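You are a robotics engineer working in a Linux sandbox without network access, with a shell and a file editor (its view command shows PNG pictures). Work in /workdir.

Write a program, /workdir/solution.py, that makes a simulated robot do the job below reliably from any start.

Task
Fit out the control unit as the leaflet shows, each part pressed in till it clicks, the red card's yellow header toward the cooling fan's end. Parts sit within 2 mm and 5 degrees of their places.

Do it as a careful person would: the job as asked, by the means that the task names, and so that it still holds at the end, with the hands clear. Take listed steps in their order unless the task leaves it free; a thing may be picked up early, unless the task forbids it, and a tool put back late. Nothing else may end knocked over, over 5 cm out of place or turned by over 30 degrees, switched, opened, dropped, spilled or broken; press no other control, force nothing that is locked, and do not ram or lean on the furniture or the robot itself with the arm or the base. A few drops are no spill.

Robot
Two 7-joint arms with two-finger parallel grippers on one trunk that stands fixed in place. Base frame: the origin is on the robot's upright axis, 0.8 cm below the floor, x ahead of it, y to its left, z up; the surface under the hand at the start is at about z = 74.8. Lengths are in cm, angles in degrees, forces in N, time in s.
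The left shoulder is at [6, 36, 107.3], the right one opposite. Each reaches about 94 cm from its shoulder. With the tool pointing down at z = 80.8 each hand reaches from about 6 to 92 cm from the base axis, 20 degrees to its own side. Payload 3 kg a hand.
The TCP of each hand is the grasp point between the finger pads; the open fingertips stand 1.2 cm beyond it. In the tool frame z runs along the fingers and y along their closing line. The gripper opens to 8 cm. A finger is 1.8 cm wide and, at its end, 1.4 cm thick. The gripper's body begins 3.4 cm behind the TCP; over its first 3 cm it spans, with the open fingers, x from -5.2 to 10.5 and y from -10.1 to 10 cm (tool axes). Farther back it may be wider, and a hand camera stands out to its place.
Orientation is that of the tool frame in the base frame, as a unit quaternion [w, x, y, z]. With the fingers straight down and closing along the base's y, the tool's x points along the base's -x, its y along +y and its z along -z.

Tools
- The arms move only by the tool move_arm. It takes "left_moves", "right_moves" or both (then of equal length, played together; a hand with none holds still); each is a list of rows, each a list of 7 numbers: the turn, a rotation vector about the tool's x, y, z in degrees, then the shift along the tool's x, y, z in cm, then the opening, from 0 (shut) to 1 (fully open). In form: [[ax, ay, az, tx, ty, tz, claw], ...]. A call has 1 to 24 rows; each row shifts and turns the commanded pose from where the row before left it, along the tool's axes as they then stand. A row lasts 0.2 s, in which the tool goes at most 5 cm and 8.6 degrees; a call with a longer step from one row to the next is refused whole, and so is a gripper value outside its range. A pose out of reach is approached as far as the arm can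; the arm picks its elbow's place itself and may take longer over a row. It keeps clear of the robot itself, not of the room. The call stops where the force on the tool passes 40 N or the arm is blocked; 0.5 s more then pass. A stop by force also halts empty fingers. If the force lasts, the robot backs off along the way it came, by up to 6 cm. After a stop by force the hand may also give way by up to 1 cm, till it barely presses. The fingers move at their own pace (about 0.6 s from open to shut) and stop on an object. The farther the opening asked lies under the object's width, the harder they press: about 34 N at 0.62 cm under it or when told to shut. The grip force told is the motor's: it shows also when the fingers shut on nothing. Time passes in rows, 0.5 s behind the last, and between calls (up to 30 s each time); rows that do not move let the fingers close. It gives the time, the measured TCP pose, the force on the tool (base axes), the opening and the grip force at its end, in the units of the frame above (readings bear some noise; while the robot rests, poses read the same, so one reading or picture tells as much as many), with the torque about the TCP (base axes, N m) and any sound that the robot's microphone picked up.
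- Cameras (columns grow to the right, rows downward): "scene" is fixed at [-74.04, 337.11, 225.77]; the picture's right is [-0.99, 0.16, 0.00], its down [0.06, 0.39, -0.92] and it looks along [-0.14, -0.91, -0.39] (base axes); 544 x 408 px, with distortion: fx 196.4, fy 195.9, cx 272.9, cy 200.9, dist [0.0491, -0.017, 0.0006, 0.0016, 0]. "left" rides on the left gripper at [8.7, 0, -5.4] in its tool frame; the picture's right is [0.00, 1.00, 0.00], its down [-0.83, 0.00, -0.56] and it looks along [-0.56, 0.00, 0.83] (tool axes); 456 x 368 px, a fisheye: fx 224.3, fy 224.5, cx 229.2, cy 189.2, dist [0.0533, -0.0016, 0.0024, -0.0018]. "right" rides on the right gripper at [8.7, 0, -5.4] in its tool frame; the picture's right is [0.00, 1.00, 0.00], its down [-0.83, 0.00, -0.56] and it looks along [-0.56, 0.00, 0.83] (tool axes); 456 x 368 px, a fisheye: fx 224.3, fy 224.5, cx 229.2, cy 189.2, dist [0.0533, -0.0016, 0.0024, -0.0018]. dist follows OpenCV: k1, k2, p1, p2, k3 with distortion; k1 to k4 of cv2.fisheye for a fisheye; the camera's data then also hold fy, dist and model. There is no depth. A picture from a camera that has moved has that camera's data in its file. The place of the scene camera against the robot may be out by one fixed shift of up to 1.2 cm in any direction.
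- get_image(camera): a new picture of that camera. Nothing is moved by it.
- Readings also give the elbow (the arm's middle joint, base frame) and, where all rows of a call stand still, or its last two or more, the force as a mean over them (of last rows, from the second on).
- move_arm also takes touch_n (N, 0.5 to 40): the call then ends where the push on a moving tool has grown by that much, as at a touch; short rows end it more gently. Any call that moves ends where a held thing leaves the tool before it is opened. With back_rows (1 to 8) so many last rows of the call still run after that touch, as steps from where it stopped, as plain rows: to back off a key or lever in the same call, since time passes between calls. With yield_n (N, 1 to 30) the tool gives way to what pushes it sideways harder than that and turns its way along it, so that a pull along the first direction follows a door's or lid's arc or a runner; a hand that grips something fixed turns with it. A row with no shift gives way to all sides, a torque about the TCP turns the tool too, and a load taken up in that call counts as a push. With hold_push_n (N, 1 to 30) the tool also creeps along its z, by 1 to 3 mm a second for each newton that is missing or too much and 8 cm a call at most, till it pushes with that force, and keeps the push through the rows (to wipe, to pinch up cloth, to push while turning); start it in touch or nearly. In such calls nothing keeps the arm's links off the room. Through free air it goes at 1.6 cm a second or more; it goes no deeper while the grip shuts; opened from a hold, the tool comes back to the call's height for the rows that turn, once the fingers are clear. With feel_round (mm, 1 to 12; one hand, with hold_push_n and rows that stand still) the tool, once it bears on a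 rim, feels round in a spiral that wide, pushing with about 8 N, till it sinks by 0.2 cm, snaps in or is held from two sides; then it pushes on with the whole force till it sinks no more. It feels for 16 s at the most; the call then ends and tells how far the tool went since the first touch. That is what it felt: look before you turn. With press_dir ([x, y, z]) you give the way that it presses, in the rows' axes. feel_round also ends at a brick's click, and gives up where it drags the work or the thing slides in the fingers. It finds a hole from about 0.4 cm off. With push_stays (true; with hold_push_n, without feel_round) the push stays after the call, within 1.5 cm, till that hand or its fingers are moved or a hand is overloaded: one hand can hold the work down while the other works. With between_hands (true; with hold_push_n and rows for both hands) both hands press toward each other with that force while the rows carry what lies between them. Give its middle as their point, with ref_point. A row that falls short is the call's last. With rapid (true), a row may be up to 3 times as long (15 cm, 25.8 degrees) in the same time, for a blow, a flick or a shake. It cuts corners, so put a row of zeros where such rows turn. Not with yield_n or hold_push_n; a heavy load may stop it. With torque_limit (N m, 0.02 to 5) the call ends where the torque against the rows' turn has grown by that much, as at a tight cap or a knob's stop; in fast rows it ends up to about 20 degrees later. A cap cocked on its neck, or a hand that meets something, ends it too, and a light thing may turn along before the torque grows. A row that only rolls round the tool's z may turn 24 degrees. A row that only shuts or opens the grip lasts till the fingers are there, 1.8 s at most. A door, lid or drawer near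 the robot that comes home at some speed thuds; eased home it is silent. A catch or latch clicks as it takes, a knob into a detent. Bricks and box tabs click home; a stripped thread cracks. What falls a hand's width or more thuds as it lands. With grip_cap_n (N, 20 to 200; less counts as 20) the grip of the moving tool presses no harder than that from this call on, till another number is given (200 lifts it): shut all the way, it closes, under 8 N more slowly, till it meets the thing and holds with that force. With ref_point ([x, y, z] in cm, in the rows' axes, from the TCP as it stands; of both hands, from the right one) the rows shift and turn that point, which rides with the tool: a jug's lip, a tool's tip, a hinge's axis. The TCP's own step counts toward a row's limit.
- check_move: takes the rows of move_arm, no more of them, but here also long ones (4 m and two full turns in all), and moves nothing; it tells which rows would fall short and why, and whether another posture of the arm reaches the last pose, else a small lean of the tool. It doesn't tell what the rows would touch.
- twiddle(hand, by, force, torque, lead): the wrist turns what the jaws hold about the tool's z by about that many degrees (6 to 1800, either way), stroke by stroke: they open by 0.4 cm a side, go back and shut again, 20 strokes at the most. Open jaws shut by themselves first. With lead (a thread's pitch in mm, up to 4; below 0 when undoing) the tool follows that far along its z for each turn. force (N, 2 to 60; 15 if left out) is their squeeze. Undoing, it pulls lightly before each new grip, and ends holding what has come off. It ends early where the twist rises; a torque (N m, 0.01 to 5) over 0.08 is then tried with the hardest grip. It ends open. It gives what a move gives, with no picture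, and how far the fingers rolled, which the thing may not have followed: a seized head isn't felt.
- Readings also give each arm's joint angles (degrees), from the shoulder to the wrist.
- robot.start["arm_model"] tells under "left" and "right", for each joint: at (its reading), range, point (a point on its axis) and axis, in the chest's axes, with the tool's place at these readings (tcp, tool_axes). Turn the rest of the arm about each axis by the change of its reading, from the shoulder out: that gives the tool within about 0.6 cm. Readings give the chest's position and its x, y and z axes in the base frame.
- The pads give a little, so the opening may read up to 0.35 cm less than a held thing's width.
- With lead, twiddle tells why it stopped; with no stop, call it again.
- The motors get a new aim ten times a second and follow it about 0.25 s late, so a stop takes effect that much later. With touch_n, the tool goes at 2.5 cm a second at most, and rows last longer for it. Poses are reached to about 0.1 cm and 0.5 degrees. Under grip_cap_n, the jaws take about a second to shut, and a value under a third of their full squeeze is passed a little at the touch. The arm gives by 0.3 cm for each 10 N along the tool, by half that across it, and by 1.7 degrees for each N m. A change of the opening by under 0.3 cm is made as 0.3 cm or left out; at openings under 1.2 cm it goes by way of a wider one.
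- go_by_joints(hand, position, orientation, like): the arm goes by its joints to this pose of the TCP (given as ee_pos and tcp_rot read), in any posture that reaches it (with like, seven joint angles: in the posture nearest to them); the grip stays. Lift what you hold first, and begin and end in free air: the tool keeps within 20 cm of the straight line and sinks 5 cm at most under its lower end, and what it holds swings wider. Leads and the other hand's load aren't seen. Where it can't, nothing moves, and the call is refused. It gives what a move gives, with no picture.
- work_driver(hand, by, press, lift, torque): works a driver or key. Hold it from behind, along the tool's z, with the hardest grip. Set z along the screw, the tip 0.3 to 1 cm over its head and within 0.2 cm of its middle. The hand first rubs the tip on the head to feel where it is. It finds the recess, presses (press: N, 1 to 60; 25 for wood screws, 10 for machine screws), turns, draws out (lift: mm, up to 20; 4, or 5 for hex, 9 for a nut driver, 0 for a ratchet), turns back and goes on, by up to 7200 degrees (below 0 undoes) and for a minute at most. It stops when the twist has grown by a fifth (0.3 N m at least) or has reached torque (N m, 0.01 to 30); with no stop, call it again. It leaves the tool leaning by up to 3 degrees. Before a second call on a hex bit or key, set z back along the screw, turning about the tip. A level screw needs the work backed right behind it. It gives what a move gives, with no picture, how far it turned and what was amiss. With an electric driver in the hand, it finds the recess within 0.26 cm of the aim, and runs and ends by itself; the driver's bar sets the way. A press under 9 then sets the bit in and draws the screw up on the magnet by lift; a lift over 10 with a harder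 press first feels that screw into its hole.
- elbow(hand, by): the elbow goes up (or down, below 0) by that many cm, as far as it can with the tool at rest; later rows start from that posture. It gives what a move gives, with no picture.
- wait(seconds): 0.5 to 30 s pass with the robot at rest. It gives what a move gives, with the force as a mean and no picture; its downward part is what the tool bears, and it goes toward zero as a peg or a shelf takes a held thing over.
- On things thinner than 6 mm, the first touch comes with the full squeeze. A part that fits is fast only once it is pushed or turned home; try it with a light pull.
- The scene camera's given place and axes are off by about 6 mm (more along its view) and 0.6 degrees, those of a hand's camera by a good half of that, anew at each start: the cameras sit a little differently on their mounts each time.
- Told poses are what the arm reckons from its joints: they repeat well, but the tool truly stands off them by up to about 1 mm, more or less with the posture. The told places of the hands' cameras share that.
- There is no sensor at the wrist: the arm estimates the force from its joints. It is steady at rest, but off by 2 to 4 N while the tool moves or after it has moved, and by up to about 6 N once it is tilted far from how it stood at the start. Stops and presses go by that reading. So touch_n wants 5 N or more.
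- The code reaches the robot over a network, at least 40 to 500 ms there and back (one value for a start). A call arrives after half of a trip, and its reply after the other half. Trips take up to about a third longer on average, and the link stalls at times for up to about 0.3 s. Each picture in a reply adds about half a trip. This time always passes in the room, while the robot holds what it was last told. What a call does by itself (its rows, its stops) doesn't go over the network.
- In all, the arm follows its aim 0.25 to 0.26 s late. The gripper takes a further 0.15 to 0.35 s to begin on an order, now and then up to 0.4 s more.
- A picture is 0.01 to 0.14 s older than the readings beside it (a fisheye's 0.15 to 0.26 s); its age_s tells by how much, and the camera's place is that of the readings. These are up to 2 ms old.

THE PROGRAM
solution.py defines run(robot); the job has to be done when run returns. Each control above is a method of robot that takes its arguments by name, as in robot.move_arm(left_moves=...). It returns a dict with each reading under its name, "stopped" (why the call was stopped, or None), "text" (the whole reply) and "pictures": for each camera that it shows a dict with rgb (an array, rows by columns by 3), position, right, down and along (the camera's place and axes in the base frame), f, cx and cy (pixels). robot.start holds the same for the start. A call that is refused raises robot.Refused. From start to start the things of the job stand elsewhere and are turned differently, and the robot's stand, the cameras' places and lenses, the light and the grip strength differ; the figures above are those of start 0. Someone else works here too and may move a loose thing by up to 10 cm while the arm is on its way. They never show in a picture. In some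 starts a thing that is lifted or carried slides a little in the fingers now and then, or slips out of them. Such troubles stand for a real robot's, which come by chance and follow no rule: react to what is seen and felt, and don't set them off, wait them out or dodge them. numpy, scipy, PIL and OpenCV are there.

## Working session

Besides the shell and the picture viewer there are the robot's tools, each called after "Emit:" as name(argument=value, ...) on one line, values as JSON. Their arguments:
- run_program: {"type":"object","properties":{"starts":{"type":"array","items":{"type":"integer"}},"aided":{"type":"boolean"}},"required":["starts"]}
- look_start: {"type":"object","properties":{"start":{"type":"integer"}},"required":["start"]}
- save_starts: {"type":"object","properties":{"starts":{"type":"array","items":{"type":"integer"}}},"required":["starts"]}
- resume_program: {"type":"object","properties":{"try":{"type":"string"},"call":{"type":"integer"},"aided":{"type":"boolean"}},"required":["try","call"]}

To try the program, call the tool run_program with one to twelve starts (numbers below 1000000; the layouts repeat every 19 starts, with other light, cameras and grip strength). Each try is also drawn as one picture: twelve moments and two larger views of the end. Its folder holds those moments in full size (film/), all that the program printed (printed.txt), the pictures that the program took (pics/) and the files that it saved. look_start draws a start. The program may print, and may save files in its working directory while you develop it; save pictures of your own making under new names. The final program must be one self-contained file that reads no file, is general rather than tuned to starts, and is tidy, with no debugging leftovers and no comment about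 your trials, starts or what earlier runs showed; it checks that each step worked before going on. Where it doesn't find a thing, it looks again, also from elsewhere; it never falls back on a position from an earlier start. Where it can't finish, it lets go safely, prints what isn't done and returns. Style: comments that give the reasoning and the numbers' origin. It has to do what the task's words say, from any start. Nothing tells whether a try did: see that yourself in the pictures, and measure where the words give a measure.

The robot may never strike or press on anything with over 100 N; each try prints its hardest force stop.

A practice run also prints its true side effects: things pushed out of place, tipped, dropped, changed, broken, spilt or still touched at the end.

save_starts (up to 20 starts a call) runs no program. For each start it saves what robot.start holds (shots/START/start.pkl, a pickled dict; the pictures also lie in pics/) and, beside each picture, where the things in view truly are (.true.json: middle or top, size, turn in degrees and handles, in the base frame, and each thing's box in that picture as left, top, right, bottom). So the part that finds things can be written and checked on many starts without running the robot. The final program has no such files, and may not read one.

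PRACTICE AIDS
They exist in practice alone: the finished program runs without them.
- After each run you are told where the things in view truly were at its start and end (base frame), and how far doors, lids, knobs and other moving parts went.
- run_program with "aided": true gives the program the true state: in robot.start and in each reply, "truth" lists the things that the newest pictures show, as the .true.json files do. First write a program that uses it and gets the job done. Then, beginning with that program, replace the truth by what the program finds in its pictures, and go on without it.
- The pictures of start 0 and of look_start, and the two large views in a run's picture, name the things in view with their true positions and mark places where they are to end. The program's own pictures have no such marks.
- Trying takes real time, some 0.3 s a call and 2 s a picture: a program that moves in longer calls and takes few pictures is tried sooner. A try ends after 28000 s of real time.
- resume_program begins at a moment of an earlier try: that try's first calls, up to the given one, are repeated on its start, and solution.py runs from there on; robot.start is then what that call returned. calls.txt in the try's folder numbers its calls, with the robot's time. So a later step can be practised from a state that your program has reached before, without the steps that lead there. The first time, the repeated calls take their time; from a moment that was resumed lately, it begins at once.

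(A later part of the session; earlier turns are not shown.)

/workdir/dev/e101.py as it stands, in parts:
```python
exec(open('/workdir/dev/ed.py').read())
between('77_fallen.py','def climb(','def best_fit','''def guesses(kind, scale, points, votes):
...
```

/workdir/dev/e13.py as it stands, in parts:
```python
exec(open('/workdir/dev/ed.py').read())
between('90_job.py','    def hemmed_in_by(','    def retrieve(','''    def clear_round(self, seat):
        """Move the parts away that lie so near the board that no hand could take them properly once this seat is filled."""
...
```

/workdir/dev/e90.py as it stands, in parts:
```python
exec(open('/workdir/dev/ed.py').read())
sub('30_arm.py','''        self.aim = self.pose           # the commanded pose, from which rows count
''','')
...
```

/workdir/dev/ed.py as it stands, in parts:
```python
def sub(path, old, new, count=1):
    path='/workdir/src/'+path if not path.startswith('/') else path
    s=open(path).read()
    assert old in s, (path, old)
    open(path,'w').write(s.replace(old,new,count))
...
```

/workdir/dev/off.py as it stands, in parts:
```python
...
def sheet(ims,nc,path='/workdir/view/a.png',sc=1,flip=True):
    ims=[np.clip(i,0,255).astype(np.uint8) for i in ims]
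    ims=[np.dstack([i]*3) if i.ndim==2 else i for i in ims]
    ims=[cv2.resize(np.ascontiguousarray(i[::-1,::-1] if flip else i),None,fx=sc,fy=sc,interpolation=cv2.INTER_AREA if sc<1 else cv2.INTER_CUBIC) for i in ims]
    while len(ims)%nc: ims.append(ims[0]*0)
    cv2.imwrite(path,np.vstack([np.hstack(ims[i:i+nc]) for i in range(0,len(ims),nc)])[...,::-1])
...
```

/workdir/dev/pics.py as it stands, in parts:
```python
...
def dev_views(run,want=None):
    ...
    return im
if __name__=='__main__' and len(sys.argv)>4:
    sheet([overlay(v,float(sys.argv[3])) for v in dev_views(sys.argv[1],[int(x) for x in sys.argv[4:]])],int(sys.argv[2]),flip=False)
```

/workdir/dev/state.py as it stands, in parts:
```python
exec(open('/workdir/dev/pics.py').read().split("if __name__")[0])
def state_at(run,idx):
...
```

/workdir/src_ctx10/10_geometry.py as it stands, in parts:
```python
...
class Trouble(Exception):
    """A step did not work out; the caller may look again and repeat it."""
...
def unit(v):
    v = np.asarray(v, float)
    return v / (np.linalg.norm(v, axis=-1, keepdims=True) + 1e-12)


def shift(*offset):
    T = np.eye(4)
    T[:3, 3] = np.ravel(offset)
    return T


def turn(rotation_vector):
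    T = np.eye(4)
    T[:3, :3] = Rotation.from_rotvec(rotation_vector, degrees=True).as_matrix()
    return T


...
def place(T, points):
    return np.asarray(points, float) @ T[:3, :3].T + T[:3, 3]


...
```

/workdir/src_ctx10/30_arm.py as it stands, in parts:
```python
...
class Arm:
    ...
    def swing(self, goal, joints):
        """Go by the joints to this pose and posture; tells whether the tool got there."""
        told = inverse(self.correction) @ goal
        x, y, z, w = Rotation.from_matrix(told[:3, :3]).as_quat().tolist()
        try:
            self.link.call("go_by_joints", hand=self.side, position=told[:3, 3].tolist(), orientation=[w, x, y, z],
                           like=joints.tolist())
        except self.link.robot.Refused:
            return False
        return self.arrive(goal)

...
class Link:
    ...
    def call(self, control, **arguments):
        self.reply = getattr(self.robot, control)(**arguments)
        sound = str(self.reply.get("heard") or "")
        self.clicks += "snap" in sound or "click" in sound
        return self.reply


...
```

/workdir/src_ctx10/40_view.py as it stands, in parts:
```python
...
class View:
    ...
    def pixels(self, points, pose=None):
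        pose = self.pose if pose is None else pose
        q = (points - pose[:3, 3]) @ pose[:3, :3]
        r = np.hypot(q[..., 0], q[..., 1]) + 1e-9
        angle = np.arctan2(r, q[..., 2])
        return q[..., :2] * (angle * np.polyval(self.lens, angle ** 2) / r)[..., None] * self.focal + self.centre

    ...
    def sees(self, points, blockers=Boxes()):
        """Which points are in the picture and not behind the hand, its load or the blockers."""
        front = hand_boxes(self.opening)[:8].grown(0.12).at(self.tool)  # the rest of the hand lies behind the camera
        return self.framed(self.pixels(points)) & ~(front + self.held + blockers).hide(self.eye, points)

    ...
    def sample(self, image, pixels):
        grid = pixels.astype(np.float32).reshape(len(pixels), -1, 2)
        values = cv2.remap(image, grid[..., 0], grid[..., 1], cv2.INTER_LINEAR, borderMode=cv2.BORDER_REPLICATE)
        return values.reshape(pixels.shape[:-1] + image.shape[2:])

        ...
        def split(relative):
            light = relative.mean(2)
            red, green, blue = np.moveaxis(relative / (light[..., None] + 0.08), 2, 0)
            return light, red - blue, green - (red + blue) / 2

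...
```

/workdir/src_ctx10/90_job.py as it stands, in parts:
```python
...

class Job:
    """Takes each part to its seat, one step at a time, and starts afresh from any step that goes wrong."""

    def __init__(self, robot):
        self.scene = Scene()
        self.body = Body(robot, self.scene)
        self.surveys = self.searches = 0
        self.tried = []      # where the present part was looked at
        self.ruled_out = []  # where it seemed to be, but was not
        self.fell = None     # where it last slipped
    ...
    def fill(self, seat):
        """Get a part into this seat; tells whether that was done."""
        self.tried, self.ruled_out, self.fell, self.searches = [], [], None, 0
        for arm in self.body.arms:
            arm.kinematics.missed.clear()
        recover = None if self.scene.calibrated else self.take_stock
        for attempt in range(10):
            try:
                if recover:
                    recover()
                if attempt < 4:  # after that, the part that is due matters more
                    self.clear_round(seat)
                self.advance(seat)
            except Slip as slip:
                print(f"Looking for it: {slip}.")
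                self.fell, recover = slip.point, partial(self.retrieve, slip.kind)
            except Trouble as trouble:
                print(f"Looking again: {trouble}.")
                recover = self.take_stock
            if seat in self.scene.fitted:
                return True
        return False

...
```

```bash
cd /workdir; cat src/*.py | grep -v '# DEV' | awk '{l=length($0); if(l>120)a++; if(l>130)b++; if(l>140)c++} END{print a,b,c}'; python3 -m black --version; python3 -m pyflakes --version; python3 -m pycodestyle --version; ls shots | wc -l
```

```text
71 19 1
80
python3.13: No module named black
python3.13: No module named pyflakes
python3.13: No module named pycodestyle
```

```bash
cd /workdir && grep -n "short of home" src/85_handle.py; ls dev | grep -i leaf; cat dev/off.py | head -40; grep -l leaflet dev/*.py
```

```text
158:        push(PRESS / 2, 4)  # a catch that takes without a firm push does so a millimetre short of home
"""offline helpers: load src modules, replay recorded pictures as Views"""
import glob, pickle, sys, time, json, os
for _f in sorted(glob.glob('/workdir/src/*.py')): exec(compile(open(_f).read(),_f,'exec'))
np.set_printoptions(precision=2,suppress=True,linewidth=170)
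def records(run):
    for k in ['']+list(range(1,99)):
        if not os.path.exists(f'/workdir/runs/{run}/rec{k}.pkl'): return
        f=open(f'/workdir/runs/{run}/rec{k}.pkl','rb')
        while True:
            try: x=pickle.load(f)
            except (EOFError,pickle.UnpicklingError): break
            yield x
_View_init=View.__init__
def _vi(self,picture,arm):
    if isinstance(picture['rgb'],bytes): picture=dict(picture,rgb=cv2.imdecode(np.frombuffer(picture['rgb'],np.uint8),1))
    _View_init(self,picture,arm)
View.__init__=_vi
class FakeRobot:
    class Refused(Exception): pass
    def __init__(s,start): s.start=start
def load(run,limit=10**9):
    rs=records(run); start=next(rs)[2]; link=Link(FakeRobot(start)); arms={h:Arm(link,h) for h in('left','right')}; views=[]; truth={}
    for i,(n,k,r) in enumerate(rs):
        if isinstance(r,str): continue
        for t in r.get('truth',[]): truth[(t['name'],tuple(t['centre']))]=t
        if n=='get_image':
            v=View(r['pictures'][k['camera']],arms[k['camera']]); v.index=i+1; views.append(v)
            if len(views)>=limit: break
        elif n!='check_move': link.reply=r
    return link,arms,views,list(truth.values())
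def sheet(ims,nc,path='/workdir/view/a.png',sc=1,flip=True):
    ims=[np.clip(i,0,255).astype(np.uint8) for i in ims]
    ims=[np.dstack([i]*3) if i.ndim==2 else i for i in ims]
    ims=[cv2.resize(np.ascontiguousarray(i[::-1,::-1] if flip else i),None,fx=sc,fy=sc,interpolation=cv2.INTER_AREA if sc<1 else cv2.INTER_CUBIC) for i in ims]
    while len(ims)%nc: ims.append(ims[0]*0)
    cv2.imwrite(path,np.vstack([np.hstack(ims[i:i+nc]) for i in range(0,len(ims),nc)])[...,::-1])
def masks(v):
    out=v.rgb*0+110
    for c,col in(('white',(255,255,255)),('black',(0,0,0)),('warm',(255,120,0)),('blue',(0,0,255)),('green',(0,200,0))): out[v.likeness(c)>.5]=col
    return out
```

```bash
cd /workdir && cat > dev/t112.py <<'E'
exec(open('/workdir/dev/pics.py').read().split("if __name__")[0])
ims=[]
for run in sys.argv[1:]:
    best=None
    for v in dev_views(run):
        if v.index>420: break
        if not len(v.scene.clutter.halves): continue
        P,h=v.scene.clutter.poses[0],v.scene.clutter.halves[0]
        F=P@shift(-h[0],0,-h[2]+10)@turn(Y*4)
        u,w=np.meshgrid(np.linspace(h[1],-h[1],480),np.linspace(30,0,300))
        pts=place(F,np.stack([u*0+1,u,w],-1).reshape(-1,3))
        seen=v.sees(pts[::97]).mean(); d=np.linalg.norm(v.eye-pts.mean(0))
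        facing=-unit(v.eye-pts.mean(0))@F[:3,0]
        score=seen**4*facing/d
        if best is None or score>best[0]: best=(score,v.sample(v.rgb,v.pixels(pts.reshape(300,480,3))))
    im=np.ascontiguousarray(np.clip(best[1],0,255).astype(np.uint8)); cv2.putText(im,run[-3:],(4,18),0,.6,(255,0,0),2); ims.append(im)
sheet(ims,3,flip=False)
E
python3 dev/t112.py 034_start21{0,1,2,3,4,5,6,7,8,9} 034_start22{0,1}
```

```text
(no output)
```

View /workdir/view/a.png

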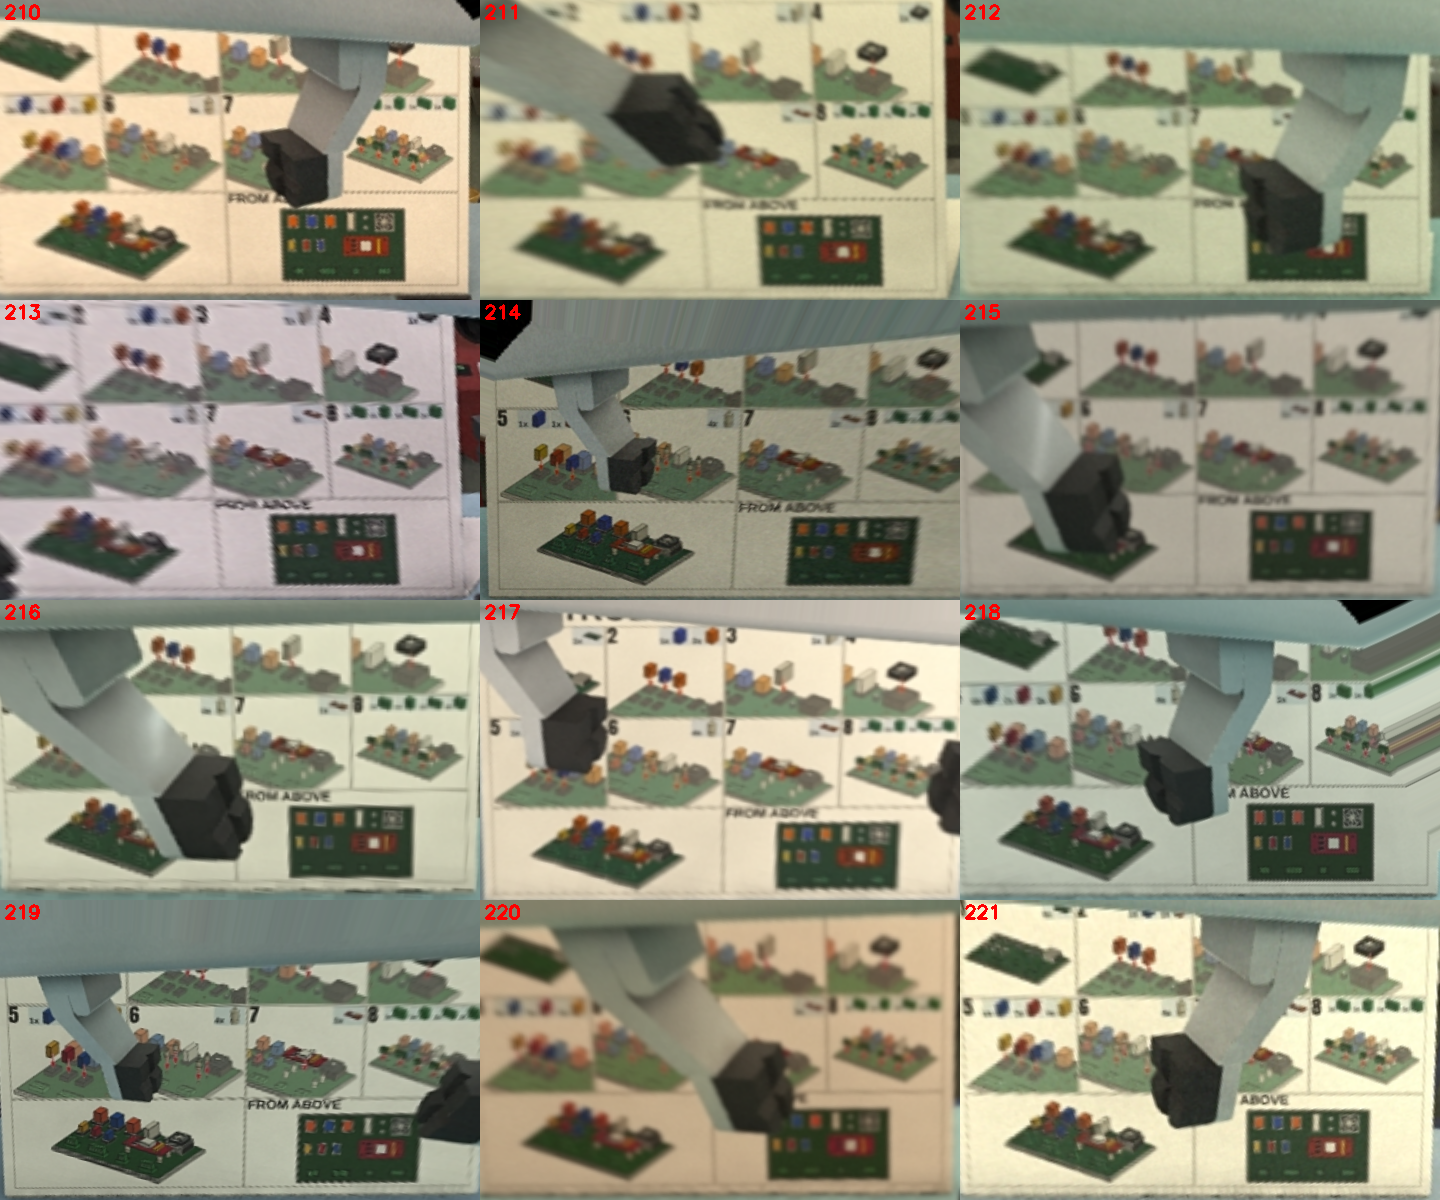

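```bash
cd /workdir && cat > /tmp/e.py <<'E'
exec(open('/workdir/dev/ed.py').read())
sub('30_arm.py','''        except self.link.robot.Refused:
            return False
''','''        except Trouble:
            return False
''')
sub('30_arm.py','''        self.reply = getattr(self.robot, control)(**arguments)
''','''        try:
            self.reply = getattr(self.robot, control)(**arguments)
        except self.robot.Refused as refusal:
            raise Trouble(f"{control} was refused ({refusal})") from refusal
''')
sub('90_job.py','''class Job:
''','''SETBACKS = Trouble, ValueError, IndexError, cv2.error  # the last three come of pictures that leave a fit with no data


class Job:
''')
sub('90_job.py','except Trouble as trouble:','except SETBACKS as trouble:',2)
E
python3 /tmp/e.py; grep -n "SETBACKS" src/*.py; for f in src/*.py; do awk -v f=$(basename $f .py | cut -c1-2) 'length($0)>120 && !/# DEV/ {print f":"NR":"$0}' $f; done
```

```text
src/90_job.py:3:SETBACKS = Trouble, ValueError, IndexError, cv2.error  # the last three come of pictures that leave a fit with no data
src/90_job.py:163:            except SETBACKS as trouble:
src/90_job.py:175:            except SETBACKS as trouble:
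20:11:FAMILY = {"orange": "warm", "red": "warm", "yellow": "warm", "brass": "warm", "socket": "black", "header": "green", "pale": "white"}
20:67:FAN = Kind("cooling fan", "black", (4.0, 4.0, 1.6), 4, (Solid("pale", (0, 0, 0.8), (1.25, 1.25, 0.02), 0.625),), 0.7, edges=(0.3, 0.02))
20:71:PILLAR = Kind("board pillar", "white", (1.2, 1.2, 2.4), 12, (Solid("white", (0, 0, 1.53), (0.45, 0.45, 0.66), 0.225),), edges=(0.6, 0.06))
20:92:    (Seat(ORANGE_RELAY, -12, 6.2, 0.2, 0.8), Seat(BLUE_RELAY, -7.5, 6.2, 0.2, 0.8), Seat(ORANGE_RELAY, -3, 6.2, 0.2, 0.8)),
20:111:CAPACITORS = tuple(Solid(colour, (5.5, y, 0.6), (0.9, 0.9, 1.2), 0.45) for y in (4.6, 7.2) for colour in ("white", "black"))
20:117:LANDMARKS = (CIRCUIT_BOARD, *(s if s.colour == "socket" else Solid(s.colour, (*s.middle[:2], s.size[2]), (*s.size[:2], 0))
20:120:REST = (Solid("white", (0, 0, 0.15), (8.0, 2.3, 0.3)), *(Solid("white", (x, 0, 0.6), (0.8, 5.7, 1.2)) for x in (-2.9, 2.9)))
30:58:        """What turns a told pose into the true one in this posture, if the joints stand off their readings by so much."""
30:76:            step = drift + (J @ np.linalg.solve(J.transpose(0, 2, 1) @ J + 1e-3 * np.eye(6), missing[..., None]))[..., 0]
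30:82:        """A cost for postures near a joint's stop, a stretched elbow, one swung far aside or back, or a reach under the other arm."""
30:89:        """The easiest posture for each pose, with so many degrees of room at each joint, and its strain (infinite if none)."""
40:110:            return np.clip((0.77 - light) / 0.4 - 5 * np.maximum(np.hypot(warmth - 0.13, 2 * greenness) - 0.25, 0), 0, 1.1)
40:112:        if colour == "bright green":  # a terminal block's lit face has 1.5 to 2 times the circuit board's excess, glare or none
45:63:        profile, colours = (np.mean([view.sample(image, across + k * beside) for k in (-1, 0, 1)], 0) for image in (likeness, view.rgb))
45:128:            return pose @ nudge([*x[:3], 0, 0, x[3]]), x[4], {arm: np.split(own, [6]) for arm, own in zip(arms, np.split(x[5:], 2))}
45:137:        pose, scale, flaws = unpack(least_squares(misses, x, loss="cauchy", f_scale=reach / 3, x_scale="jac", max_nfev=10).x)
50:29:    """The bench's colour in this camera: it is brighter than the circuit board, and bluer than the floor and the leaflet."""
50:85:        turned = cv2.warpAffine(pattern, cv2.getRotationMatrix2D((len(WINDOW) // 2,) * 2, yaw, scale), pattern.shape[:2])
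50:95:    weights = 4 * (footprint([CHASSIS], 2) - footprint([CHASSIS], 0.5)), black - footprint([CHASSIS]), (green - black) / 2
50:104:    """The boxes of the card's rest: on the free bench, it is whiter than its surroundings, and no bench shows through it."""
50:116:    """The leaflet's stand, from its patch in the map of where the bench is hidden: it rises from the front edge and leans back."""
55:64:                blobs.append(Blob(view, colour, shadow, known.hide(view.eye, shadow), area, np.linalg.norm(ray) / view.focal[0],
55:109:            slopes.append(weight * np.dstack([spread.mean(1)[:, None, None] * BEARINGS, -cast / offset[:, 2:]])[..., :unknowns])
55:111:        poses[:, :unknowns, 3] += np.clip(np.linalg.solve(transposed @ J, transposed @ np.hstack(misses)[..., None])[..., 0], -1.5, 1.5)
55:144:            things.append(Thing(None, pose, Boxes([np.eye(4)], [(size[0] / 2 + flange, size[1] / 2 + flange, top)]), misfits))
57:11:        return [("dark", spots(entries, [side * y], (0.4, 0.5, 0.6)), spots(entries, [side * y], (-0.5, -0.2)), side * Y)
57:45:    """The card's outline is the same from both faces. It lies face down if the pictures show red in place of its can."""
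60:44:        moved_rest = [t.boxes.at(t.pose) for t in self.things if not t.kind and family == "white" and t.boxes.halves[0, 1] > 2]
60:69:        self.outline = cv2.convexHull(np.float32(np.vstack([piece for piece in pieces if len(piece) > len(pieces[0]) / 20])))
60:72:        off_board = (abs(place(inverse(self.board), grid_at(0))[..., :2]) > np.array(CHASSIS.size[:2]) * self.scale / 2 + 1).any(-1)
60:74:        # Together with its rest, the card would be wide enough to pass for clutter. A red spool has a misfit of 1.7 or more.
60:95:        return make_things([blob for view in views for blob in find_blobs(view, self) if whole(blob)], self.height, self.scale)
70:32:        """From where the hand goes down to this pose: over the ceiling, and in its pads' plane, so that they pass a part that lies aslant."""
70:44:        """Ground plans for the way to a goal: with a load over the open bench, then straight, then by the arm's mid range."""
70:111:        """Bring the load low over a spot, or as near as can be, with the tool leaning as in a pose in which the load lies flat.
70:117:        goals = self.hover(arm.boxes(), [shift(*spot[:2, 3] + short * homeward, 0) @ turn(Z * yaw) @ tipped for short, yaw in ways])
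75:67:    poses = [tool_for_camera(centre + (1.4 if farther else 1) * place(turn(Z * bearing), (12.5, 0, 14.5)), tilt, bearing + 180 + aside)
75:73:    """A picture of the whole thing from a new side, facing the most of these poses' marks; None if no hand gets near."""
75:82:        cost[i] += sum(np.interp(unit(eye - centre) @ unit(view.eye - centre), (0.6, 0.95, 1), (0, 3, 12)) for view in views)
75:84:    costs = np.array([cost + body.effort(arm, poses) - np.clip(arm.sign * centre[1] / 15, -1.5, 1.5) for arm in body.arms])
75:114:        table.append([mark_strengths(thing.kind, pose, scene.scale, view, blockers) for pose in lookalike_poses(thing.kind, own)])
75:119:    """Look at a thing from close by till it is clear how it lies and which end is its top; None if it is not that part."""
75:140:        thing.pose, thing.views, thing.top_known = poses[best], views, clear or len(unseen) == 1 or strengths[best] > faint
77:6:    """For each point of a lattice: 1 if all pictures put an unknown thing of the part's colour there, below 0 if not."""
77:27:                explained &= (view.sample(view.tints[0], view.pixels(here)) < 0.8) | pale.hide(view.eye, here - 0.5 * unit(view.eye - here))
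77:36:        """Improve poses by ever smaller random steps, so that these points of the part get more votes; the best first."""
77:39:            return map_coordinates(votes, np.moveaxis(spots, -1, 0) / np.ptp(points[:2, 0, 0, 0]), order=1, cval=-0.5).mean(1)
77:56:    yield from climb([middle @ turn(RANDOM.normal(0, 15, 3)) @ heading @ way for way in on_face for heading in headings], inner, 9)[:24:2]
77:81:    """The part of this kind that lies, in any way, at this spot; None if pictures from all round do not bear that out."""
77:87:    pose, agreed = best_fit(scene, kind, views, guesses(kind, scene.scale, points, presence(scene, kind, views, points)))
80:58:        depth = hold - half[2] if approach[2] < 0 else below_top if approach[2] else min(half @ abs(approach) - 0.2, 0.85)
80:65:        grasps.append(Grasp(shift(origin + middle * closing) @ pose, width, (abs(lean) / 20) ** 1.5 + 2 * abs(closing[2])))
80:67:        grasps += [Grasp(shift(x * X + scale * np.array(PLATE.middle)) @ turn(Z * yaw) @ turn(Y * lean) @ shift(-PAD_POINTS.mean(0)),
80:81:    lines = [*AXES, unit(closing * (1, 1, 0))] if kind is PILLAR else AXES[2:] if kind is CARD else AXES  # no card stands on end
80:98:    """A grasp from above that may be askew, shallow and off the middle, by five numbers from -1 to 1; None if it would not hold."""
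80:132:        if np.isfinite(costs[i]) and len(chosen) < count and all(np.linalg.norm(WAYPOINTS[i] - WAYPOINTS[chosen], axis=1) > 6):
80:145:        self.stretch = np.max([np.linalg.norm(WAYPOINTS - a.shoulder[:2], axis=1) for a in body.arms], 0)  # of the farther arm
80:157:        room = np.minimum(Boxes([np.eye(4)], [(0.1, 0.1, 6)]).at(spots).gap(self.obstacles, 8), self.scene.inset(WAYPOINTS))
80:159:        barred = np.mean([padded_hand(8)[6:].at(spots @ turn(Z * yaw) @ raised(TOOL_DOWN, FINGERTIP)).gap(self.obstacles, 0.5) < 0.3
80:173:                for spot in best_spots(self.scene, np.where((near < self.stretch) & (self.stretch <= far), costs - costs.min(), np.inf), 2)]
80:192:            holds += [replace(hold, arm=arm, cost=hold.cost + s) for (hold, _, _), s in zip(found, strains) if np.isfinite(s)]
80:196:        """Grasps for where the proper ones have no room or reach: random ones, the best of which are varied again and again."""
80:208:            varied = np.repeat(best, 12, 0) + RANDOM.normal(0, spread, (12 * len(best), 5)) * (0.03, 0.15, 0.1, 0.3, 0.3)
80:216:        """Poses of the part, turned in these ways, so high over the free spots, and their costs: the flatter the better."""
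80:296:        if self.seat and (self.thing.top_known or self.thing.kind is CARD):  # the card has to lie face up to show its header
85:71:    way = [shift(short * unit((above - goal)[:3, 3])) @ goal for short in (0.45, 0.3, 0.15, 0)]  # slowly, so near the bench
85:77:        raise Trouble(f"the hand touched something on its way down to the {name}" if touched else f"the fingers missed the {name}")
85:116:    if (view.sample(view.likeness("bench"), view.pixels(points))[view.sees(points, view.held.grown(1.0))] < 0.2).sum() > 6:
85:128:    board, agreed = fit_pose([view], LANDMARKS, scene.scale, scene.board, leeway_along(np.eye(3), (0.5, 0.5, 0.1), (0, 0, 1)),
90:81:        """Move the parts away that lie so near the board that no hand could take them properly once this seat is filled."""
90:93:        for thing in [t for t in scene.things if t.kind in wanted and t.boxes.at(t.pose).gap(added, 12) < 12 and hemmed_in(t)]:
```

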